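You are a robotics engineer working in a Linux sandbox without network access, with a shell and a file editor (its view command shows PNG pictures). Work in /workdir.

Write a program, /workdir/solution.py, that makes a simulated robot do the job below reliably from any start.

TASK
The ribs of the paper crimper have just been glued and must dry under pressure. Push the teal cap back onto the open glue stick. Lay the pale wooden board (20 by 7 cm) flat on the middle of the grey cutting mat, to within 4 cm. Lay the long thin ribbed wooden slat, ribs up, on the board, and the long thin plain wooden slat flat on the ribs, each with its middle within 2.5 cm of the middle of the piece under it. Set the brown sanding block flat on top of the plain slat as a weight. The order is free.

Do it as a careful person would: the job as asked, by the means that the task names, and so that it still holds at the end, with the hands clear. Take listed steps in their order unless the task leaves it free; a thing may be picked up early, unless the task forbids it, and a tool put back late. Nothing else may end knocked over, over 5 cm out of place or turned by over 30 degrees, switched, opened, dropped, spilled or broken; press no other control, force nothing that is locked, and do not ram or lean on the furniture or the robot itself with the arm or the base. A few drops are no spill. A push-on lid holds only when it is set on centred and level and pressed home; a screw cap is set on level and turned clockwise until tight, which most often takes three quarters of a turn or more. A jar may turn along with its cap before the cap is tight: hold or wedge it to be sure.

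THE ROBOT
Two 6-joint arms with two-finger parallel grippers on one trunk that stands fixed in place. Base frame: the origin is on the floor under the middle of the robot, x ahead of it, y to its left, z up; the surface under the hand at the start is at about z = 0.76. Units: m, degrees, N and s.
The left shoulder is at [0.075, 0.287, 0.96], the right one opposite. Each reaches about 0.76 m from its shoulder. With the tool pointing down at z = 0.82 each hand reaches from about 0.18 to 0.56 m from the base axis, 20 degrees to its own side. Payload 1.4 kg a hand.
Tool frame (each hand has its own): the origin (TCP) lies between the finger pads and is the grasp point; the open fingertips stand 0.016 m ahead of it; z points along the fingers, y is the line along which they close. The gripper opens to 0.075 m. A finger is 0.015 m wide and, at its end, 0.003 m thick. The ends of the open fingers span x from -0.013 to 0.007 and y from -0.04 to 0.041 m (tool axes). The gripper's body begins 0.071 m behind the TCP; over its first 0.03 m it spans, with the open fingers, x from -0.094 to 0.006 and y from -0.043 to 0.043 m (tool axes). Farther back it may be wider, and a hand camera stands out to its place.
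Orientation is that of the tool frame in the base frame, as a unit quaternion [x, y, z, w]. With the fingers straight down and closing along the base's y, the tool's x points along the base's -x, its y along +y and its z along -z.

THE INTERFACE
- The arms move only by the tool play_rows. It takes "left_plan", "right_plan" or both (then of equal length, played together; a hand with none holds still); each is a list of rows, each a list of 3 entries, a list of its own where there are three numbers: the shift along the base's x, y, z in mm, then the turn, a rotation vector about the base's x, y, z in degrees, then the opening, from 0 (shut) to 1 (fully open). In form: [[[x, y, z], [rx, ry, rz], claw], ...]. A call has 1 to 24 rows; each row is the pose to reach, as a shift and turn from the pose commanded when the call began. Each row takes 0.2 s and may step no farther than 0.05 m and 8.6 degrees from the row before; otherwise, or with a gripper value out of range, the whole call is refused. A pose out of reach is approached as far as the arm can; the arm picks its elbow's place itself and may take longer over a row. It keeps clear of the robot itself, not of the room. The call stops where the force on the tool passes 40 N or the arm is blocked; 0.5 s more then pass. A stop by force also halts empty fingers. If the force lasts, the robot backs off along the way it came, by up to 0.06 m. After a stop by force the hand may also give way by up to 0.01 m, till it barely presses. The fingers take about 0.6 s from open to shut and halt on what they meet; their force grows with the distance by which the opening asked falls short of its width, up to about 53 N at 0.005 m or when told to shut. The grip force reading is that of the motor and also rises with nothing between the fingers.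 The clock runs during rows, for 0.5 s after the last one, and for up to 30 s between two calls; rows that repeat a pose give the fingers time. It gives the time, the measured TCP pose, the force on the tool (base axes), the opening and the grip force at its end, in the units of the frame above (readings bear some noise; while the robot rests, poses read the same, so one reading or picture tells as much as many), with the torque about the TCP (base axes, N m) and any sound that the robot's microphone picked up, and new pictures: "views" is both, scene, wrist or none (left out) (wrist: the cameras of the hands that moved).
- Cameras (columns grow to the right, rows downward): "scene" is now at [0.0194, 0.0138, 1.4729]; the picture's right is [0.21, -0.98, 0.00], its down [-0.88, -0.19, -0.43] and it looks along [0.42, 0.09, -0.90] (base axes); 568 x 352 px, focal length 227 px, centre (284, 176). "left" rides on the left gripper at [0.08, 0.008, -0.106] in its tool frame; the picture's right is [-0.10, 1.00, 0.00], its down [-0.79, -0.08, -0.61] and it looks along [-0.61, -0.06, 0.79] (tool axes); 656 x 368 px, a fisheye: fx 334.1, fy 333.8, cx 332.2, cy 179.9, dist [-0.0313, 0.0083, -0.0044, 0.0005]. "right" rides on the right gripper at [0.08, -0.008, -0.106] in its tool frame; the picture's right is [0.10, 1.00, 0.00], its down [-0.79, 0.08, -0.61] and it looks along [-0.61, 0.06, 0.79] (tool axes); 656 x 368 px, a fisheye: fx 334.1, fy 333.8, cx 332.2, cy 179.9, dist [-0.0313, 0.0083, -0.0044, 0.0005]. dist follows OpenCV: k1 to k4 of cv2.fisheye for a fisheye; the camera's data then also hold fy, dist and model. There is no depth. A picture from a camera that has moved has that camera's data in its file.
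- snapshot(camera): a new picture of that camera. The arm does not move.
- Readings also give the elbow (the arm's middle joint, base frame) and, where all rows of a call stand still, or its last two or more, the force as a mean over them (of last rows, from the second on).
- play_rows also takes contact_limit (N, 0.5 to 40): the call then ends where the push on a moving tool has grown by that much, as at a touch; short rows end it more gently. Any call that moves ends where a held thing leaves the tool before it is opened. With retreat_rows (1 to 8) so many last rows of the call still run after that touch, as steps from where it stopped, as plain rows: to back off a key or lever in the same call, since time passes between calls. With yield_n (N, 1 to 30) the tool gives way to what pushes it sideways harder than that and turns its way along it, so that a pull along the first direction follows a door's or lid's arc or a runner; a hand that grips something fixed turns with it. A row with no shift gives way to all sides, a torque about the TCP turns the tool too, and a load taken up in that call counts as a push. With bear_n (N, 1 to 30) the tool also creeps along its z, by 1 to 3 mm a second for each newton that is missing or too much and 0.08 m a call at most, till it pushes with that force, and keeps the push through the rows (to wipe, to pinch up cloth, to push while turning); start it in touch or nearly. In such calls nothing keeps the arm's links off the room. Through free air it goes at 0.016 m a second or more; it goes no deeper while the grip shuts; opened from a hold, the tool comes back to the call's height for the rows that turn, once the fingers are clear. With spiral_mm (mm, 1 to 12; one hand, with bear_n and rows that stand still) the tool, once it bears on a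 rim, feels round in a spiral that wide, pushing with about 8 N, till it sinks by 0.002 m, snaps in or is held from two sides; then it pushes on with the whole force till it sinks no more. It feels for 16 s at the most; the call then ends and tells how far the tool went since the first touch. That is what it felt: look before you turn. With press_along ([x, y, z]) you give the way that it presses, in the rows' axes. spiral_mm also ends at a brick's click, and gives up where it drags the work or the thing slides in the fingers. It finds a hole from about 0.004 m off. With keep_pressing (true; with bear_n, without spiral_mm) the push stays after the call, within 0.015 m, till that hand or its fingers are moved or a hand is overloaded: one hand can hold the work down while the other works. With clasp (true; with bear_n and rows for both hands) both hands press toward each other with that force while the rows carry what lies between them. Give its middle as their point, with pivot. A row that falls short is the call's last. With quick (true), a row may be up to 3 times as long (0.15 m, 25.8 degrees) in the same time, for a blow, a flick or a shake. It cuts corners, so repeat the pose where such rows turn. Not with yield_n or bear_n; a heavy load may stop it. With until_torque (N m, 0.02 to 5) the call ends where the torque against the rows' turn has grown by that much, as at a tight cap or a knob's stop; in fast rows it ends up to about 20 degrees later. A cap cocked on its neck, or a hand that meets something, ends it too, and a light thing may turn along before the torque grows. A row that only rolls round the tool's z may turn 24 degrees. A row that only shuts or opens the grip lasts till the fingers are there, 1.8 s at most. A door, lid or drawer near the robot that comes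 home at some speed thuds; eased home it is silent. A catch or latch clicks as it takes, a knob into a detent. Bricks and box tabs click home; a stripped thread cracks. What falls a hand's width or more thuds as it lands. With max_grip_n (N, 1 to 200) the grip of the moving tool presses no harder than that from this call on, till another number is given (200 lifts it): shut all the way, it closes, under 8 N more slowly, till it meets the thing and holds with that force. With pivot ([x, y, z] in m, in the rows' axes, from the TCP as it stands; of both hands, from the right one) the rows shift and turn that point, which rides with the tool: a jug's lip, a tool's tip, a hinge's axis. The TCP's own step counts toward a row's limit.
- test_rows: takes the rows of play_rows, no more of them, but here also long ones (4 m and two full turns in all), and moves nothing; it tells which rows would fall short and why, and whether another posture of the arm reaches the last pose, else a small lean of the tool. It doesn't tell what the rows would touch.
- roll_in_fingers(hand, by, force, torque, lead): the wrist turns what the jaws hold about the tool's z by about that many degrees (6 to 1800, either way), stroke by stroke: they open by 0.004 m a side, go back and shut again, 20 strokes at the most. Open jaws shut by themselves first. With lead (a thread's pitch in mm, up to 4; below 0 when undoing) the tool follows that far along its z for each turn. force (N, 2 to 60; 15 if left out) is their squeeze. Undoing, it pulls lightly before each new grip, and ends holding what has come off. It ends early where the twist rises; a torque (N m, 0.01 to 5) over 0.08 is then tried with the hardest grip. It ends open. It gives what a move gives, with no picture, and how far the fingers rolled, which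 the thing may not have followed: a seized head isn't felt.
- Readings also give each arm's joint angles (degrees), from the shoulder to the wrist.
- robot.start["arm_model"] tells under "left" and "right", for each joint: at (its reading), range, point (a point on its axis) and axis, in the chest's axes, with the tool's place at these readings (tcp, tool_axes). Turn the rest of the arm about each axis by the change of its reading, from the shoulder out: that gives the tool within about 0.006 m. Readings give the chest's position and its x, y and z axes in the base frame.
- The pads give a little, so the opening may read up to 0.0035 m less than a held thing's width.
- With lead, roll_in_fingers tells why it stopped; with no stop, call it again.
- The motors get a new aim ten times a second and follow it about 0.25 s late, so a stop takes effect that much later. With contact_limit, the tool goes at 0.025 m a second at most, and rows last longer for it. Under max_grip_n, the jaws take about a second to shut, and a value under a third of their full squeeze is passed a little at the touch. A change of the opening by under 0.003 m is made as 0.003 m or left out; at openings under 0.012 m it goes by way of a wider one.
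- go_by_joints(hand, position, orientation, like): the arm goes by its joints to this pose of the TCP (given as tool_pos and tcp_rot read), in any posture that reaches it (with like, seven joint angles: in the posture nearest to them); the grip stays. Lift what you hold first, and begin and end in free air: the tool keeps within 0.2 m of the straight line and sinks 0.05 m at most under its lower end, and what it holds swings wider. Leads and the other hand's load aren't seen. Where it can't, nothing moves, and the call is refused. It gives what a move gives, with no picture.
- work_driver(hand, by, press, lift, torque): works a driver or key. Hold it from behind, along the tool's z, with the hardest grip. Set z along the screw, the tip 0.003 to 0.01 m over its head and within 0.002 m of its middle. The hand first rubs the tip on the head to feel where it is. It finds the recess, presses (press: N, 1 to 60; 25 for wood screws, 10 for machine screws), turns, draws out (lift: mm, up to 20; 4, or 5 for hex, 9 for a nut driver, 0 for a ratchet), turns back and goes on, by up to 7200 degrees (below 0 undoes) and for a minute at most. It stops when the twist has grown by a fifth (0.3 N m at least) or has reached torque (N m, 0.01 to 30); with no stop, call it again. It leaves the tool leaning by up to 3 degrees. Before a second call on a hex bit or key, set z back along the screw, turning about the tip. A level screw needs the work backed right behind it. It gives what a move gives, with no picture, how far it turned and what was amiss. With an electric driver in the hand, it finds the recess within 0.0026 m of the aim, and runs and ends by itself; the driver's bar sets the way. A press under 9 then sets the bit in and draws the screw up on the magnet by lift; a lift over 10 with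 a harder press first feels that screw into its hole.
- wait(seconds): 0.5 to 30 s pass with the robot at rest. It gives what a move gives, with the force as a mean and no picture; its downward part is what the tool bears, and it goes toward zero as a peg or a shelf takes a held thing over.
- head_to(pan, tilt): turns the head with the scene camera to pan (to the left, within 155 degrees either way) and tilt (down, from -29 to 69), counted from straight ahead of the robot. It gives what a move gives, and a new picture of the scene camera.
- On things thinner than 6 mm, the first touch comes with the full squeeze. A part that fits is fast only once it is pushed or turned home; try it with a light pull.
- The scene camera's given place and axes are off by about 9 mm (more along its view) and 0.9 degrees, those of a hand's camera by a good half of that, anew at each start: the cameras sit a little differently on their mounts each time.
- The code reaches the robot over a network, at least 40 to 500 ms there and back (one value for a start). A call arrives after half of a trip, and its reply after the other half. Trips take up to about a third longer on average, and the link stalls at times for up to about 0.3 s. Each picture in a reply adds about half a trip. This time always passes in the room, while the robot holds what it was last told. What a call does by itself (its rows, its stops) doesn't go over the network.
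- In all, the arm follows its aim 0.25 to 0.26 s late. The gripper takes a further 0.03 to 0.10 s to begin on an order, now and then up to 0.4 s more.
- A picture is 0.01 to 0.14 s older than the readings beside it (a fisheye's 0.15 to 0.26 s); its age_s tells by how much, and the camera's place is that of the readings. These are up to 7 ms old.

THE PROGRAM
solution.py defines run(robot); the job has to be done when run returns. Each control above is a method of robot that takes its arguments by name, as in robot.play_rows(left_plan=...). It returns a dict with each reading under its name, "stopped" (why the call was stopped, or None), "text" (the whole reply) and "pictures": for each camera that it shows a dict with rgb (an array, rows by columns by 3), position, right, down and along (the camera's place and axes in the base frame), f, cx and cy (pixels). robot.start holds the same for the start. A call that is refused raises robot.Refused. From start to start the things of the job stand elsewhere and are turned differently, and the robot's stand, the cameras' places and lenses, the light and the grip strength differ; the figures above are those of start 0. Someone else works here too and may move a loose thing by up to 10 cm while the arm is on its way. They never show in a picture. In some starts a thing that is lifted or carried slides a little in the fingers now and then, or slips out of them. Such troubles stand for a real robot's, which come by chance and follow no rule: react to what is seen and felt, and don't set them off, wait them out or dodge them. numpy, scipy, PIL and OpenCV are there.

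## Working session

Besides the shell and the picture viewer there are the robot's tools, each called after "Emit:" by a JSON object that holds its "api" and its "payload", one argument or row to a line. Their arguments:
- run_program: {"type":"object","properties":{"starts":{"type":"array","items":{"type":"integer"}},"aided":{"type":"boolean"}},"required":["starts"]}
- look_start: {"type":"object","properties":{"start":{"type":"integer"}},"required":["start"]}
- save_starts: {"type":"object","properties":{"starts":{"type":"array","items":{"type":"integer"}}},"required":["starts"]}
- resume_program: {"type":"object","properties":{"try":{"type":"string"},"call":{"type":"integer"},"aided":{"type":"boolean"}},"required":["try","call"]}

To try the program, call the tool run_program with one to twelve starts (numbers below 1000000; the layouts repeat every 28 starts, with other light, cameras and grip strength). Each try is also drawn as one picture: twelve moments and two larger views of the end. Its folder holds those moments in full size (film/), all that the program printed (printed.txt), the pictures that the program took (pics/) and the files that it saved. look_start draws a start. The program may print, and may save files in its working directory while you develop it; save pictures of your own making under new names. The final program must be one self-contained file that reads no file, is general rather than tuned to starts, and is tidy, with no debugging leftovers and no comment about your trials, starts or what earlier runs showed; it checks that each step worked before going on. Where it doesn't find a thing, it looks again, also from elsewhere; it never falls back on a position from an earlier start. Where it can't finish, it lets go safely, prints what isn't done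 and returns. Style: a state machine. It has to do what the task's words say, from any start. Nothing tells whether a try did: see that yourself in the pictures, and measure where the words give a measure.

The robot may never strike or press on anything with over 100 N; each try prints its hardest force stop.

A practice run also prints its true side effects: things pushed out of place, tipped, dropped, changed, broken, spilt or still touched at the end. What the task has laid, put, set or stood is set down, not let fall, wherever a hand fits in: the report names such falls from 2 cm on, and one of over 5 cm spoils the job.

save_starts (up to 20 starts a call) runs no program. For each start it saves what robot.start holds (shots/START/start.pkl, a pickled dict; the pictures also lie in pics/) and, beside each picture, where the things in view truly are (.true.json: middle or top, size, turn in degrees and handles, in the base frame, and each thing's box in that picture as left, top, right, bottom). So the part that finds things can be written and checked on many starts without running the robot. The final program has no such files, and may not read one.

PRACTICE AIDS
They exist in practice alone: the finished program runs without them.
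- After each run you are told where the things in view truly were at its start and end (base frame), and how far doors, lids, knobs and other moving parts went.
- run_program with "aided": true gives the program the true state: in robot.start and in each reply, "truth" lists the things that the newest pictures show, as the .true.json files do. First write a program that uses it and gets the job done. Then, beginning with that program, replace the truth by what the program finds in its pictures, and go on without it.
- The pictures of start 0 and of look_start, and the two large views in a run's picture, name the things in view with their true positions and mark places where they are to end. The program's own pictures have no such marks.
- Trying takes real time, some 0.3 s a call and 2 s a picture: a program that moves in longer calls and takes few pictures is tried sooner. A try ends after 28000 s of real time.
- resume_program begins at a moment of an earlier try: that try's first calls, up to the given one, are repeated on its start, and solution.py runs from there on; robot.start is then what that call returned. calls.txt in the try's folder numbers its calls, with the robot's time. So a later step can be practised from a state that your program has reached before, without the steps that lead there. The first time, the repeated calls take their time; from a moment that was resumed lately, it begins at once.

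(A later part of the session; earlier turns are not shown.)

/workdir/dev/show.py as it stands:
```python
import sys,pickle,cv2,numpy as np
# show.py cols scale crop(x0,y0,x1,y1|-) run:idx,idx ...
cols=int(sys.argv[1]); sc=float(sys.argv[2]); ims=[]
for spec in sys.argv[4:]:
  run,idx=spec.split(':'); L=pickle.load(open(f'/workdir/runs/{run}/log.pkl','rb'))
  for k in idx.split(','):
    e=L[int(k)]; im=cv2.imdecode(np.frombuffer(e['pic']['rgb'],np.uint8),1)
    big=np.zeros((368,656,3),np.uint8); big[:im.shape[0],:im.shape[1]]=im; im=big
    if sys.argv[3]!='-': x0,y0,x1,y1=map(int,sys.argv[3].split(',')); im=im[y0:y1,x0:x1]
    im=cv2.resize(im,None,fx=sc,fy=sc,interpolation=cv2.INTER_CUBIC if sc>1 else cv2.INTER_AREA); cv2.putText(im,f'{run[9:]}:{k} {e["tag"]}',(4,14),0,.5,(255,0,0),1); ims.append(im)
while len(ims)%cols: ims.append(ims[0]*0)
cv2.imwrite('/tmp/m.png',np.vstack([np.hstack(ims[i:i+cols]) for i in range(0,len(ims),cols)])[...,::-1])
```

View /workdir/runs/017_start0/film.png

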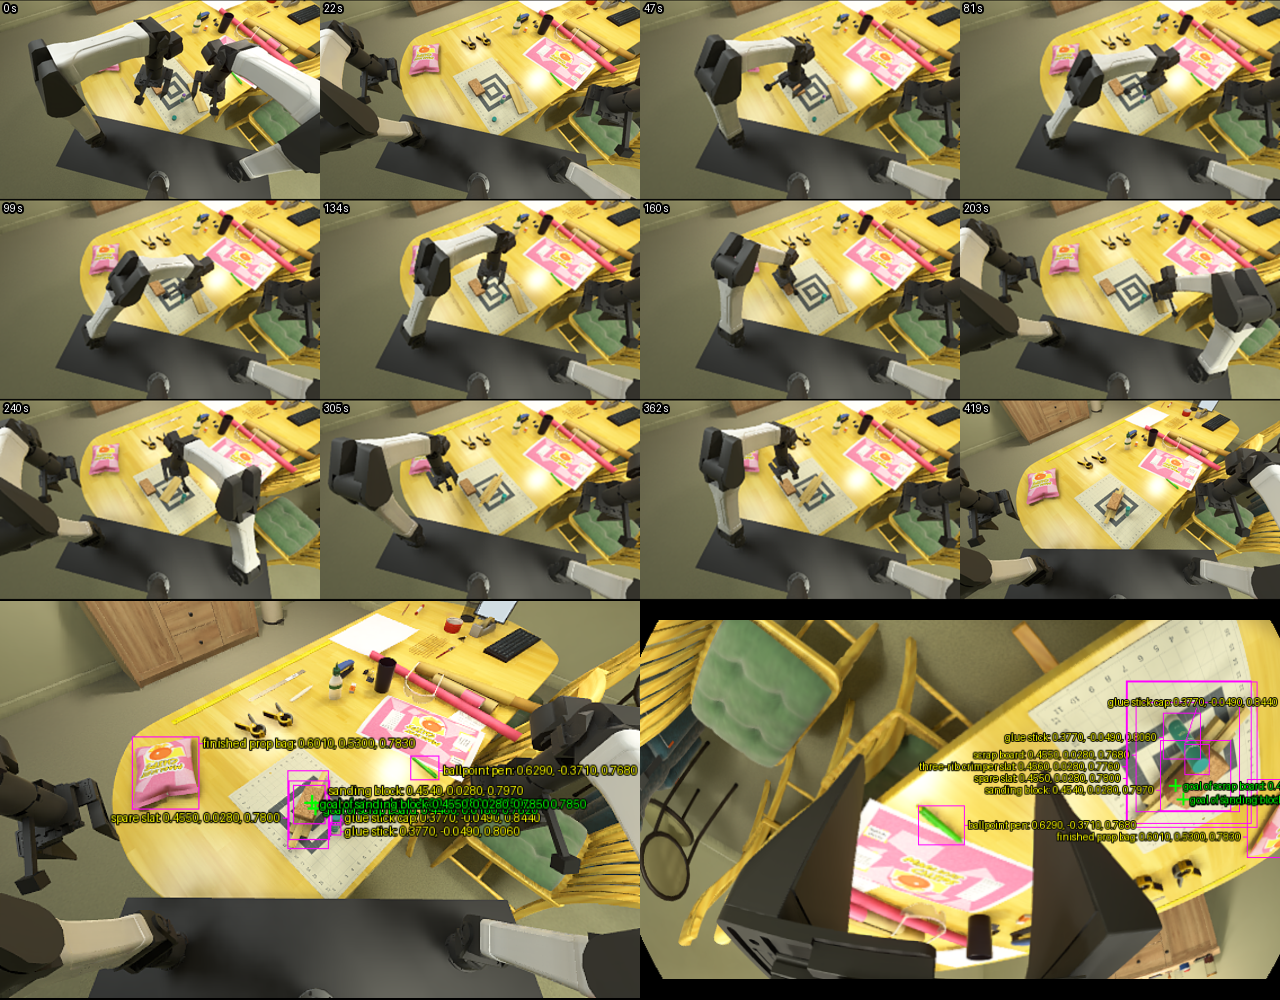

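Emit:
{"api": "run_program", "payload": {
  "starts": [29,30,32,33,34,35,36,37,38,39,40,41],
  "aided": true
}}

```text
start 29: the program ran to its end; ended at 412 s after 192 calls; force stops 0; side effects: none; picture: runs/018_start29/film.png
truly, at the start (base frame, m): glue stick middle [0.392, 0.072, 0.806], turned -90.0 degrees; scrap board middle [0.482, -0.166, 0.768], turned 35.0 degrees; cutting mat top [0.517, 0.019, 0.762], turned -45.0 degrees; three-rib crimper slat middle [0.731, -0.16, 0.762], turned 45.0 degrees; spare slat middle [0.385, 0.142, 0.762], turned 45.0 degrees; sanding block middle [0.598, 0.078, 0.777], turned 16.0 degrees; glue stick cap middle [0.332, -0.021, 0.774], turned -45.0 degrees; cutting mat middle [0.517, 0.019, 0.761], turned -45.0 degrees
truly, at the end (base frame, m): glue stick middle [0.392, 0.072, 0.806], turned -90.0 degrees; scrap board middle [0.5, 0.017, 0.768], turned 101.0 degrees; three-rib crimper slat middle [0.5, 0.019, 0.776], turned 101.0 degrees; spare slat middle [0.502, 0.016, 0.78], turned -80.0 degrees; sanding block middle [0.502, 0.017, 0.797], turned -79.0 degrees; glue stick cap middle [0.392, 0.072, 0.844], turned -44.0 degrees
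truly, parts that move: pen button slides from 0 (shut) to 5 (open) mm: -0 at the start, -0 to -0 on the way, -0 at the end; spring clamp arm turns from 0 (shut) to 36 (open) degrees: -0 at the start, -0 to -0 on the way, -0 at the end; spring clamp arm turns from 0 (shut) to 36 (open) degrees: -0 at the start, -0 to -0 on the way, -0 at the end; spring clamp arm turns from 0 (shut) to 36 (open) degrees: -0 at the start, -0 to -0 on the way, -0 at the end
Done: the cap is on, and the board, both slats and the block are stacked on the mat.

start 30: the program ran to its end; ended at 360 s after 175 calls; force stops 0; side effects: none; picture: runs/018_start30/film.png
truly, at the start (base frame, m): glue stick middle [0.283, -0.107, 0.806], turned 60.0 degrees; scrap board middle [0.457, -0.165, 0.768], turned 50.0 degrees; cutting mat top [0.482, -0.017, 0.762], turned -45.0 degrees; three-rib crimper slat middle [0.583, -0.164, 0.762], turned 45.0 degrees; spare slat middle [0.32, 0.089, 0.762], turned 45.0 degrees; sanding block middle [0.477, 0.091, 0.777], turned -21.0 degrees; glue stick cap middle [0.297, -0.057, 0.774], turned -45.0 degrees; cutting mat middle [0.482, -0.017, 0.761], turned -45.0 degrees
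truly, at the end (base frame, m): glue stick middle [0.283, -0.108, 0.806], turned 61.0 degrees; scrap board middle [0.481, -0.017, 0.768], turned 1.0 degrees; cutting mat top [0.482, -0.017, 0.762], turned -45.0 degrees; three-rib crimper slat middle [0.481, -0.017, 0.776], turned 1.0 degrees; spare slat middle [0.48, -0.018, 0.78], turned 1.0 degrees; sanding block middle [0.477, -0.017, 0.797], turned 1.0 degrees; glue stick cap middle [0.283, -0.108, 0.844], turned -59.0 degrees
truly, parts that move: pen button slides from 0 (shut) to 5 (open) mm: -0 at the start, -0 to -0 on the way, -0 at the end; spring clamp arm turns from 0 (shut) to 36 (open) degrees: -0 at the start, -0 to -0 on the way, -0 at the end
Done: the cap is on, and the board, both slats and the block are stacked on the mat.

start 32: the program ran to its end; ended at 454 s after 199 calls; force stops 0; side effects: none; picture: runs/018_start32/film.png
truly, at the start (base frame, m): glue stick middle [0.544, 0.087, 0.806], turned 154.0 degrees; scrap board middle [0.45, -0.146, 0.768], turned -33.0 degrees; cutting mat top [0.517, 0.019, 0.762], turned -45.0 degrees; three-rib crimper slat middle [0.601, -0.196, 0.762], turned 45.0 degrees; spare slat middle [0.346, 0.202, 0.762], turned 45.0 degrees; sanding block middle [0.486, 0.155, 0.777], turned -164.0 degrees; glue stick cap middle [0.332, -0.021, 0.774], turned -45.0 degrees; cutting mat middle [0.517, 0.019, 0.761], turned -45.0 degrees
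truly, at the end (base frame, m): glue stick middle [0.544, 0.087, 0.806], turned 154.0 degrees; scrap board middle [0.508, 0.01, 0.768], turned 9.0 degrees; three-rib crimper slat middle [0.508, 0.01, 0.776], turned 10.0 degrees; spare slat middle [0.511, 0.01, 0.78], turned 10.0 degrees; sanding block middle [0.509, 0.013, 0.797], turned -170.0 degrees
truly, parts that move: pen button slides from 0 (shut) to 5 (open) mm: -0 at the start, -0 to -0 on the way, -0 at the end; spring clamp arm turns from 0 (shut) to 36 (open) degrees: -0 at the start, -0 to -0 on the way, -0 at the end; spring clamp arm turns from 0 (shut) to 36 (open) degrees: -0 at the start, -0 to -0 on the way, -0 at the end; spring clamp arm turns from 0 (shut) to 36 (open) degrees: -0 at the start, -0 to -0 on the way, -0 at the end
CARRY: the right arm was stopped: stopped in row 10 (right hand): the held thing left the tool; the commanded pose is now the measured one
Done: the cap is on, and the board, both slats and the block are stacked on the mat.

start 33: the program ran to its end; ended at 384 s after 181 calls; force stops 0; side effects: none; picture: runs/018_start33/film.png
truly, at the start (base frame, m): glue stick middle [0.346, -0.027, 0.806], turned 134.0 degrees; scrap board middle [0.411, -0.186, 0.768], turned -43.0 degrees; cutting mat top [0.482, -0.017, 0.762], turned -45.0 degrees; three-rib crimper slat middle [0.645, -0.189, 0.762], turned 45.0 degrees; spare slat middle [0.273, 0.106, 0.762], turned 45.0 degrees; sanding block middle [0.583, 0.091, 0.777], turned 158.0 degrees; glue stick cap middle [0.297, -0.056, 0.774], turned -45.0 degrees; cutting mat middle [0.482, -0.017, 0.761], turned -45.0 degrees
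truly, at the end (base frame, m): glue stick middle [0.346, -0.027, 0.806], turned 134.0 degrees; scrap board middle [0.482, -0.015, 0.768], turned -30.0 degrees; cutting mat top [0.482, -0.017, 0.762], turned -45.0 degrees; three-rib crimper slat middle [0.483, -0.017, 0.776], turned -29.0 degrees; spare slat middle [0.481, -0.015, 0.78], turned -29.0 degrees; sanding block middle [0.48, -0.015, 0.797], turned 151.0 degrees; glue stick cap middle [0.346, -0.027, 0.844], turned 34.0 degrees
truly, parts that move: pen button slides from 0 (shut) to 5 (open) mm: -0 at the start, -0 to -0 on the way, -0 at the end; spring clamp arm turns from 0 (shut) to 36 (open) degrees: -0 at the start, -0 to -0 on the way, -0 at the end; spring clamp arm turns from 0 (shut) to 36 (open) degrees: -0 at the start, -0 to -0 on the way, -0 at the end; spring clamp arm turns from 0 (shut) to 36 (open) degrees: -0 at the start, -0 to -0 on the way, -0 at the end
Done: the cap is on, and the board, both slats and the block are stacked on the mat.

start 34: the program ran to its end; ended at 429 s after 195 calls; force stops 0; side effects: none; picture: runs/018_start34/film.png
truly, at the start (base frame, m): glue stick middle [0.316, -0.077, 0.806], turned -98.0 degrees; scrap board middle [0.46, -0.238, 0.768], turned -107.0 degrees; cutting mat top [0.482, -0.088, 0.762], turned -45.0 degrees; three-rib crimper slat middle [0.577, -0.325, 0.762], turned 45.0 degrees; spare slat middle [0.369, 0.075, 0.762], turned 45.0 degrees; sanding block middle [0.564, -0.045, 0.777], turned 40.0 degrees; glue stick cap middle [0.297, -0.127, 0.774], turned -45.0 degrees; cutting mat middle [0.482, -0.088, 0.761], turned -45.0 degrees
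truly, at the end (base frame, m): glue stick middle [0.316, -0.077, 0.806], turned -98.0 degrees; scrap board middle [0.474, -0.098, 0.768], turned -50.0 degrees; cutting mat top [0.482, -0.088, 0.762], turned -45.0 degrees; three-rib crimper slat middle [0.475, -0.098, 0.776], turned -49.0 degrees; spare slat middle [0.475, -0.098, 0.78], turned 130.0 degrees; sanding block middle [0.475, -0.097, 0.797], turned -50.0 degrees; glue stick cap middle [0.316, -0.077, 0.844], turned 16.0 degrees; cutting mat middle [0.482, -0.088, 0.761], turned -45.0 degrees
truly, parts that move: pen button slides from 0 (shut) to 5 (open) mm: -0 at the start, -0 to -0 on the way, -0 at the end; spring clamp arm turns from 0 (shut) to 36 (open) degrees: -0 at the start, -0 to -0 on the way, -0 at the end; spring clamp arm turns from 0 (shut) to 36 (open) degrees: -0 at the start, -0 to -0 on the way, -0 at the end; spring clamp arm turns from 0 (shut) to 36 (open) degrees: -0 at the start, -0 to -0 on the way, -0 at the end
GRASP: the board is not held: the fingers are 0 mm apart
Done: the cap is on, and the board, both slats and the block are stacked on the mat.

start 35: the program ran to its end; ended at 468 s after 197 calls; force stops 0; side effects: none; picture: runs/018_start35/film.png
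truly, at the start (base frame, m): glue stick middle [0.313, -0.06, 0.806], turned -43.0 degrees; scrap board middle [0.533, -0.096, 0.768], turned 105.0 degrees; cutting mat top [0.552, -0.017, 0.762], turned -45.0 degrees; three-rib crimper slat middle [0.677, -0.294, 0.762], turned 45.0 degrees; spare slat middle [0.346, 0.062, 0.762], turned 45.0 degrees; sanding block middle [0.6, 0.157, 0.777], turned 126.0 degrees; glue stick cap middle [0.368, -0.057, 0.774], turned -45.0 degrees; cutting mat middle [0.552, -0.017, 0.761], turned -45.0 degrees
truly, at the end (base frame, m): glue stick middle [0.313, -0.06, 0.806], turned -43.0 degrees; scrap board middle [0.541, -0.006, 0.768], turned 170.0 degrees; cutting mat top [0.552, -0.017, 0.762], turned -45.0 degrees; three-rib crimper slat middle [0.541, -0.006, 0.776], turned -10.0 degrees; spare slat middle [0.542, -0.007, 0.78], turned -10.0 degrees; sanding block middle [0.54, -0.006, 0.797], turned 170.0 degrees; glue stick cap middle [0.313, -0.06, 0.844], turned -14.0 degrees
truly, parts that move: pen button slides from 0 (shut) to 5 (open) mm: -0 at the start, -0 to -0 on the way, -0 at the end; spring clamp arm turns from 0 (shut) to 36 (open) degrees: -0 at the start, -0 to -0 on the way, -0 at the end; spring clamp arm turns from 0 (shut) to 36 (open) degrees: -0 at the start, -0 to -0 on the way, -0 at the end; spring clamp arm turns from 0 (shut) to 36 (open) degrees: -0 at the start, -0 to -0 on the way, -0 at the end
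GRASP: the fingers were held up over the ribbed slat
Done: the cap is on, and the board, both slats and the block are stacked on the mat.

start 36: the program ran to its end; ended at 763 s after 315 calls; force stops 0; side effects: none; picture: runs/018_start36/film.png
truly, at the start (base frame, m): glue stick middle [0.503, -0.003, 0.806], turned -44.0 degrees; scrap board middle [0.475, -0.114, 0.768], turned 154.0 degrees; cutting mat top [0.517, 0.019, 0.762], turned -45.0 degrees; three-rib crimper slat middle [0.68, -0.186, 0.762], turned 45.0 degrees; spare slat middle [0.312, 0.093, 0.762], turned 45.0 degrees; sanding block middle [0.574, 0.085, 0.777], turned -177.0 degrees; glue stick cap middle [0.332, -0.021, 0.774], turned -45.0 degrees; cutting mat middle [0.517, 0.019, 0.761], turned -45.0 degrees
truly, at the end (base frame, m): glue stick middle [0.501, -0.039, 0.806], turned -37.0 degrees; scrap board middle [0.516, 0.019, 0.768], turned -170.0 degrees; three-rib crimper slat middle [0.518, 0.021, 0.776], turned 10.0 degrees; spare slat middle [0.518, 0.019, 0.78], turned 10.0 degrees; sanding block middle [0.517, 0.018, 0.797], turned -170.0 degrees; glue stick cap middle [0.501, -0.039, 0.844], turned -38.0 degrees
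truly, parts that move: pen button slides from 0 (shut) to 5 (open) mm: -0 at the start, -0 to -0 on the way, -0 at the end; spring clamp arm turns from 0 (shut) to 36 (open) degrees: -0 at the start, -0 to -0 on the way, -0 at the end; spring clamp arm turns from 0 (shut) to 36 (open) degrees: -0 at the start, -0 to -0 on the way, -0 at the end; spring clamp arm turns from 0 (shut) to 36 (open) degrees: -0 at the start, -0 to -0 on the way, -0 at the end
SET_DOWN: the glue stick was held up over its place
Done: the cap is on, and the board, both slats and the block are stacked on the mat.

start 37: the program ran to its end; ended at 396 s after 185 calls; force stops 0; side effects: none; picture: runs/018_start37/film.png
truly, at the start (base frame, m): glue stick middle [0.321, -0.075, 0.806], turned -129.0 degrees; scrap board middle [0.456, -0.144, 0.768], turned -141.0 degrees; cutting mat top [0.517, 0.019, 0.762], turned -45.0 degrees; three-rib crimper slat middle [0.771, -0.112, 0.762], turned 45.0 degrees; spare slat middle [0.286, 0.138, 0.762], turned 45.0 degrees; sanding block middle [0.578, 0.12, 0.777], turned 102.0 degrees; glue stick cap middle [0.332, -0.021, 0.774], turned -45.0 degrees; cutting mat middle [0.517, 0.019, 0.761], turned -45.0 degrees
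truly, at the end (base frame, m): glue stick middle [0.321, -0.075, 0.806], turned -129.0 degrees; scrap board middle [0.516, 0.019, 0.768], turned 171.0 degrees; cutting mat top [0.517, 0.019, 0.762], turned -45.0 degrees; three-rib crimper slat middle [0.521, 0.019, 0.776], turned -10.0 degrees; spare slat middle [0.525, 0.016, 0.78], turned 170.0 degrees; sanding block middle [0.52, 0.017, 0.797], turned 170.0 degrees; glue stick cap middle [0.321, -0.075, 0.844], turned -59.0 degrees
truly, parts that move: pen button slides from 0 (shut) to 5 (open) mm: -0 at the start, -0 to -0 on the way, -0 at the end; spring clamp arm turns from 0 (shut) to 36 (open) degrees: -0 at the start, -0 to -0 on the way, -0 at the end; spring clamp arm turns from 0 (shut) to 36 (open) degrees: -0 at the start, -0 to -0 on the way, -0 at the end; spring clamp arm turns from 0 (shut) to 36 (open) degrees: -0 at the start, -0 to -0 on the way, -0 at the end
Done: the cap is on, and the board, both slats and the block are stacked on the mat.

start 38: the program ran to its end; ended at 199 s after 93 calls; force stops 0; side effects: none; picture: runs/018_start38/film.png
truly, at the start (base frame, m): glue stick middle [0.385, 0.021, 0.806], turned 3.0 degrees; scrap board middle [0.491, -0.085, 0.768], turned -142.0 degrees; cutting mat top [0.482, 0.054, 0.762], turned -45.0 degrees; three-rib crimper slat middle [0.692, -0.052, 0.762], turned 45.0 degrees; spare slat middle [0.314, 0.242, 0.762], turned 45.0 degrees; sanding block middle [0.566, 0.131, 0.777], turned 176.0 degrees; glue stick cap middle [0.297, 0.014, 0.774], turned -45.0 degrees; cutting mat middle [0.482, 0.054, 0.761], turned -45.0 degrees
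truly, at the end (base frame, m): glue stick middle [0.386, 0.021, 0.806], turned 2.0 degrees; scrap board middle [0.481, 0.041, 0.768], turned -69.0 degrees; cutting mat top [0.482, 0.054, 0.762], turned -45.0 degrees; three-rib crimper slat middle [0.773, -0.041, 0.762], turned 46.0 degrees; spare slat middle [0.314, 0.242, 0.762], turned 45.0 degrees; sanding block middle [0.566, 0.131, 0.777], turned 176.0 degrees; cutting mat middle [0.482, 0.054, 0.761], turned -45.0 degrees; glue stick cap middle [0.386, 0.021, 0.844], turned -75.0 degrees; pink bag print middle [0.84, -0.363, 0.771], its own corners [[0.841, -0.619, 0.76], [1.078, -0.27, 0.76], [0.838, -0.107, 0.76], [0.602, -0.457, 0.76]], 100% lying open; spring clamp middle [0.909, 0.204, 0.773], turned -133.0 degrees; spring clamp arm middle [0.929, 0.179, 0.773], turned to -0.0 degrees (shut 0.0, open 36.0); white glue bottle middle [1.057, -0.031, 0.823], turned 115.0 degrees; glue nozzle cap middle [1.057, -0.031, 0.896], turned 115.0 degrees; spring clamp arm middle [0.863, 0.282, 0.773], turned to -0.0 degrees (shut 0.0, open 36.0)
truly, parts that move: pen button slides from 0 (shut) to 5 (open) mm: -0 at the start, -0 to -0 on the way, -0 at the end; spring clamp arm turns from 0 (shut) to 36 (open) degrees: -0 at the start, -0 to -0 on the way, -0 at the end; spring clamp arm turns from 0 (shut) to 36 (open) degrees: -0 at the start, -0 to -0 on the way, -0 at the end
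SURVEY: the right hand finds no way
SURVEY: the right hand finds no way
SURVEY: the right hand finds no way
SURVEY: the right hand finds no way
SURVEY: the right hand finds no way
SURVEY: the right hand finds no way
SURVEY: the right hand finds no way
SURVEY: the right hand finds no way
SURVEY: the right hand finds no way
SURVEY: the right hand finds no way
SURVEY: the right hand finds no way
SURVEY: the right hand finds no way
SURVEY: the right hand finds no way
SURVEY: the right hand finds no way
SURVEY: the right hand finds no way
Not done: the ribbed slat is not in its place; the plain slat is not in its place; the sanding block is not in its place

start 39: the program ran to its end; ended at 870 s after 286 calls; force stops 0; side effects: none; picture: runs/018_start39/film.png
truly, at the start (base frame, m): glue stick middle [0.351, -0.095, 0.806], turned -158.0 degrees; scrap board middle [0.492, -0.116, 0.768], turned 32.0 degrees; cutting mat top [0.482, -0.017, 0.762], turned -45.0 degrees; three-rib crimper slat middle [0.705, -0.091, 0.762], turned 45.0 degrees; spare slat middle [0.337, 0.185, 0.762], turned 45.0 degrees; sanding block middle [0.467, 0.074, 0.777], turned -96.0 degrees; glue stick cap middle [0.297, -0.057, 0.774], turned -45.0 degrees; cutting mat middle [0.482, -0.017, 0.761], turned -45.0 degrees; ballpoint pen middle [0.665, -0.406, 0.768], turned -144.0 degrees
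truly, at the end (base frame, m): glue stick middle [0.351, -0.096, 0.806], turned -158.0 degrees; scrap board middle [0.464, -0.037, 0.768], turned -10.0 degrees; three-rib crimper slat middle [0.464, -0.036, 0.776], turned -10.0 degrees; spare slat middle [0.462, -0.037, 0.78], turned -10.0 degrees; sanding block middle [0.461, -0.036, 0.797], turned -10.0 degrees; glue stick cap middle [0.351, -0.096, 0.844], turned -120.0 degrees
truly, parts that move: pen button slides from 0 (shut) to 5 (open) mm: -0 at the start, -0 to -0 on the way, -0 at the end; spring clamp arm turns from 0 (shut) to 36 (open) degrees: -0 at the start, -0 to -0 on the way, -0 at the end
Done: the cap is on, and the board, both slats and the block are stacked on the mat.

start 40: the program ran to its end; ended at 413 s after 211 calls; force stops 0; side effects: none; picture: runs/018_start40/film.png
truly, at the start (base frame, m): glue stick middle [0.45, 0.127, 0.806], turned -83.0 degrees; scrap board middle [0.424, -0.134, 0.768], turned 144.0 degrees; cutting mat top [0.482, -0.017, 0.762], turned -45.0 degrees; three-rib crimper slat middle [0.681, -0.135, 0.762], turned 45.0 degrees; spare slat middle [0.348, 0.249, 0.762], turned 45.0 degrees; sanding block middle [0.498, 0.024, 0.777], turned -73.0 degrees; glue stick cap middle [0.297, -0.057, 0.774], turned -45.0 degrees; cutting mat middle [0.482, -0.017, 0.761], turned -45.0 degrees; finished prop bag middle [0.637, 0.495, 0.783]
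truly, at the end (base frame, m): glue stick middle [0.449, 0.127, 0.806], turned -83.0 degrees; scrap board middle [0.48, -0.019, 0.768], turned 151.0 degrees; cutting mat top [0.481, -0.017, 0.762], turned -45.0 degrees; three-rib crimper slat middle [0.481, -0.018, 0.776], turned -29.0 degrees; spare slat middle [0.482, -0.018, 0.78], turned -29.0 degrees; sanding block middle [0.483, -0.019, 0.797], turned -29.0 degrees; glue stick cap middle [0.449, 0.127, 0.844], turned -29.0 degrees
truly, parts that move: pen button slides from 0 (shut) to 5 (open) mm: -0 at the start, -0 to -0 on the way, -0 at the end; spring clamp arm turns from 0 (shut) to 36 (open) degrees: -0 at the start, -0 to -0 on the way, -0 at the end; spring clamp arm turns from 0 (shut) to 36 (open) degrees: -0 at the start, -0 to -0 on the way, -0 at the end; spring clamp arm turns from 0 (shut) to 36 (open) degrees: -0 at the start, -0 to -0 on the way, -0 at the end
Done: the cap is on, and the board, both slats and the block are stacked on the mat.

start 41: the program ran to its end; ended at 3600 s after 1133 calls; force stops 0; side effects: glue stick tipped; glue stick was pushed out of place; picture: runs/018_start41/film.png
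truly, at the start (base frame, m): glue stick middle [0.349, 0.069, 0.806], turned -72.0 degrees; scrap board middle [0.388, -0.141, 0.768], turned -15.0 degrees; cutting mat top [0.446, 0.019, 0.762], turned -45.0 degrees; three-rib crimper slat middle [0.704, -0.146, 0.762], turned 45.0 degrees; spare slat middle [0.245, 0.104, 0.762], turned 45.0 degrees; sanding block middle [0.469, 0.089, 0.777], turned 142.0 degrees; glue stick cap middle [0.262, -0.021, 0.774], turned -45.0 degrees; cutting mat middle [0.446, 0.019, 0.761], turned -45.0 degrees; pen button middle [0.576, -0.409, 0.767], slid to -0.0 (shut 0.0, open 0.005); ballpoint pen middle [0.63, -0.37, 0.768], turned -144.0 degrees
truly, at the end (base frame, m): glue stick middle [0.396, 0.123, 0.775], turned 73.0 degrees; scrap board middle [0.457, 0.016, 0.768], turned 34.0 degrees; cutting mat top [0.447, 0.018, 0.762], turned -45.0 degrees; three-rib crimper slat middle [0.459, 0.013, 0.776], turned 37.0 degrees; spare slat middle [0.443, 0.018, 0.779], turned 31.0 degrees; sanding block middle [0.476, 0.178, 0.777], turned 120.0 degrees; ballpoint pen middle [0.63, -0.37, 0.768], turned -144.0 degrees
truly, parts that move: pen button slides from 0 (shut) to 5 (open) mm: -0 at the start, -0 to -0 on the way, -0 at the end; spring clamp arm turns from 0 (shut) to 36 (open) degrees: -0 at the start, -0 to -0 on the way, -0 at the end; spring clamp arm turns from 0 (shut) to 36 (open) degrees: -0 at the start, -0 to -0 on the way, -0 at the end; spring clamp arm turns from 0 (shut) to 36 (open) degrees: -0 at the start, -0 to -0 on the way, -0 at the end
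SEARCH: not found: glue stick
SEARCH: not found: glue stick
SEARCH: not found: glue stick
SEARCH: not found: glue stick
SEARCH: not found: glue stick
SEARCH: not found: glue stick
SEARCH: not found: glue stick
SEARCH: not found: glue stick
SEARCH: not found: glue stick
SEARCH: not found: glue stick
SEARCH: not found: glue stick
SEARCH: not found: glue stick
SEARCH: not found: glue stick
SEARCH: not found: glue stick
SEARCH: not found: glue stick
Not done: the plain slat is not in its place; the sanding block is not in its place
```

```bash
cd /workdir; cat > dev/o.sh <<'E'
# o.sh run from to : lines of out.txt
sed -n "${2:-1},${3:-9999}p" /workdir/runs/$1/out.txt | sed 's/  */ /g; s/array(//g' | cut -c1-230
E
grep -n '^==\|^!!' runs/018_start41/out.txt | head -12 | cut -c1-200; n=$(grep -n '^== plain' runs/018_start41/out.txt | head -1 | cut -d: -f1); sh dev/o.sh 018_start41 $n $((n+30)); echo; sh dev/o.sh 018_start38 | tail -24 | head -12
```

```text
4:== cap right tilt 14 lean 0 off -3 cost 0.1 [ 0.261 -0.032  0.762] -46 -> [0.35  0.057 0.832] -105 4s t=41 call 12
20:== sanding block left tilt 14 lean 0 off -3 cost 0.9 [0.469 0.073 0.762] -39 -> [0.478 0.162 0.762] -61 93s t=129 call 55
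30:== board right tilt 14 lean 0 off -3 cost 0.0 [ 0.386 -0.154  0.762] -16 -> [0.446 0.005 0.762] 30 1s t=222 call 87
40:== ribbed slat right tilt 35 lean 0 off -66 cost 1.8 [ 0.699 -0.163  0.76 ] 44 -> [0.446 0.004 0.774] 30 8s t=282 call 117
51:== plain slat left tilt 8 lean 0 off 57 cost 0.9 [0.245 0.094 0.76 ] -136 -> [0.447 0.004 0.779] -150 7s t=346 call 148
80:!! search Trouble('not found: glue stick') call 245
99:!! search Trouble('not found: glue stick') call 309
118:!! search Trouble('not found: glue stick') call 372
137:!! search Trouble('not found: glue stick') call 435
156:!! search Trouble('not found: glue stick') call 499
175:!! search Trouble('not found: glue stick') call 563
194:!! search Trouble('not found: glue stick') call 626
== plain slat left tilt 8 lean 0 off 57 cost 0.9 [0.245 0.094 0.76 ] -136 -> [0.447 0.004 0.779] -150 7s t=346 call 148
 look 32 l appro 304/304 j1.1 *plain [ 0.4 -0.3 -0.5 -0.1 0. ] 
 look 33 l appro 207/210 j1.3 *plain [ 0.1 -0.3 -0.5 -0.1 0. ] 
 touch [-0.2 1.4 0.1] aim depth -7.2 F [-2.4 1.4 7. ]
 look 34 l carry 145/145 j0.7 *plain [-0.3 -0.5 -0.9 -0. 1. ] op18.4 
 look 35 l carry 212/238 j3.2 glue s[-47. -53. 31. 0. 90.] ~board7 *plain [-1.1 -0.7 13.4 0.1 12. ] ribbed[-3. 6. 0. -3. 0.] op18.4 
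 look 36 l set_d 207/232 j0.5 glue s[-47. -53. 31. 0. 90.] *plain [ 0.1 -0.2 9.2 0.5 8. ] ribbed[-5. 10. 0. -5. 0.] op18.4 
 touch [-3.3 1.9 2.6] aim depth -10.6 F [-6.3 2.9 2.2]
 look 37 l relea 201/225 j0.4 glue s[-47. -53. 31. 0. 90.] *plain [ 4.5 -1.3 1.5 0.1 11. ] ribbed[-4. 10. 0. -6. 0.] 
 look 38 l relea 245/269 j0.6 glue s[-47. -53. 31. 0. 90.] *plain [ 4.6 -0.8 1.5 -0.1 11. ] ribbed[-4. 10. 0. -6. 0.] ['glue stick']
 placed (target-true) [ 4.3 -3. 1.5 -0. 11. ]
 look 39 s surve glue s[-47. -53. 31. 0. 90.] *plain [ 4.5 -0.8 1.5 -0.1 11. ] ribbed[-4. 10. 0. -6. 0.] ['glue stick']
 look 40 s surve glue s[-47. -53. 31. 0. 90.] *plain [ 4.5 -0.8 1.5 -0.1 11. ] ribbed[-4. 10. 0. -6. 0.] ['glue stick']
 look 41 s surve glue s[-47. -53. 31. 0. 90.] *plain [ 4.4 -0.7 1.5 -0.1 11. ] ribbed[-4. 10. 0. -6. 0.] ['glue stick']
 look 42 s surve glue s[-47. -53. 31. 0. 90.] *plain [ 4.3 -0.7 1.5 -0.1 11. ] ribbed[-4. 10. 0. -6. 0.] ['glue stick']
 look 43 s surve glue s[-47. -53. 31. 0. 90.] *plain [ 4.3 -0.7 1.5 -0.1 11. ] ribbed[-4. 10. 0. -6. 0.] ['glue stick']
 look 44 l searc 344/354 j1.3 glue s[-47. -53. 31. 0. 90.] *plain [ 4.3 -0.7 1.5 -0.1 11. ] ribbed[-4. 10. 0. -6. 0.] ['glue stick']
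 look 45 r searc 309/323 j1.2 glue s[-47. -53. 31. 0. 90.] *plain [ 4.3 -0.7 1.5 -0.1 11. ] ribbed[-4. 10. 0. -6. 0.] ['glue stick']
 look 46 l searc 336/349 j0.6 glue s[-47. -53. 31. 0. 90.] *plain [ 3.2 0.7 1.5 -0.6 11. ] ribbed[-4. 10. 0. -6. 0.] ['glue stick']
 look 47 r searc 294/304 j1.0 glue s[-47. -53. 31. 0. 90.] *plain [ 3.6 -0.9 1.5 -0.1 11. ] ribbed[-4. 10. 0. -6. 0.] ['glue stick']
 look 48 l searc 327/352 j1.2 glue s[-47. -53. 31. 0. 90.] *plain [ 2.9 0.5 1.5 -0.6 11. ] ribbed[-4. 10. 0. -6. 0.] ['glue stick']
 look 49 r searc 213/219 j1.3 glue s[-47. -53. 31. 0. 90.] *plain [ 2.9 0.5 1.5 -0.6 11. ] ribbed[-4. 10. 0. -6. 0.] ['glue stick']
 look 50 r searc 143/153 j1.8 glue s[-47. -53. 31. 0. 90.] *plain [ 2.9 0.5 1.5 -0.6 11. ] ribbed[-4. 10. 0. -6. 0.] ['glue stick']
 look 51 l searc 225/232 j2.0 glue s[-47. -53. 31. 0. 90.] *plain [ 2.9 0.5 1.5 -0.6 11. ] ribbed[-4. 10. 0. -6. 0.] ['glue stick']
 look 52 l searc 331/346 j1.6 glue s[-47. -53. 31. 0. 90.] *plain [ 2.9 0.5 1.5 -0.6 11. ] ribbed[-4. 10. 0. -6. 0.] ['glue stick']
 look 53 l searc 175/192 j1.2 glue s[-47. -53. 31. 0. 90.] *plain [ 2.9 0.5 1.5 -0.6 11. ] ribbed[-4. 10. 0. -6. 0.] ['glue stick']
 look 54 l searc 264/280 j2.6 glue s[-47. -53. 31. 0. 90.] *plain [ 2.1 1.1 1.5 -0.8 11. ] ribbed[-4. 10. 0. -6. 0.] ['glue stick']
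 look 55 r searc 182/187 j1.5 glue s[-47. -53. 31. 0. 90.] *plain [ 2.1 1.1 1.5 -0.8 11. ] ribbed[-4. 10. 0. -6. 0.] ['glue stick']
 look 56 r searc 274/293 j1.6 glue s[-47. -53. 31. 0. 90.] *plain [ 2.1 1.1 1.5 -0.8 11. ] ~ribbed26 ['glue stick']
!! search Trouble('not found: glue stick') call 245
 look 57 s surve glue s[-47. -53. 31. 0. 90.] *plain [ 2. 1.1 1.5 -0.8 11. ] ['glue stick']

 touch [-1.1 -0.7 -0.8] aim depth -10.8 F [8.2 6.1 3.7]
 look 16 r relea 250/252 j2.3 *board[ 1.1 0.5 0. -0.2 0. ] 
 look 17 r relea 326/329 j1.3 *board[ 0.8 0.3 0. -0.1 0. ] 
 placed (target-true) [ 1.3 0.7 0. -0.4 0. ]
== ribbed slat right tilt 35 lean 0 off -66 cost 1.9 [ 0.684 -0.05 0.76 ] 45 -> [0.474 0.044 0.774] 110 11s t=182 call 86
 look 18 r appro 334/334 j1.9 *ribbed[0.2 0.2 0.5 0.1 0. ] 
 look 19 r appro 157/158 j2.3 *ribbed[-63.9 50.8 0.5 -0.9 0. ] ['ribbed slat']
 disturbed [('ribbed slat', 1)]
!! survey Trouble('the right hand finds no way') call 93
!! survey Trouble('the right hand finds no way') call 93
!! survey Trouble('the right hand finds no way') call 93
!! survey Trouble('the right hand finds no way') call 93
```

```bash
cd /workdir && python3 dev/show.py 2 1 - 018_start41:32,33,34,35,36,38; sed -n 150,175p runs/018_start41/calls.txt | cut -c1-160
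```

```text
150 358.5 s play_rows
151 362.8 s play_rows
152 366.1 s play_rows
153 367.4 s wait
154 367.6 s snapshot
155 370.8 s play_rows
156 374.0 s play_rows
157 375.3 s wait
158 375.5 s snapshot
159 378.0 s play_rows
160 379.8 s play_rows
161 381.4 s play_rows
162 383.0 s play_rows
163 384.2 s wait
164 384.5 s snapshot
165 390.4 s play_rows
166 394.6 s play_rows
167 395.8 s wait
168 396.1 s snapshot
169 398.6 s play_rows
170 399.8 s wait
171 400.1 s snapshot
172 403.2 s play_rows
173 404.7 s play_rows
174 406.8 s play_rows
175 409.3 s play_rows
```

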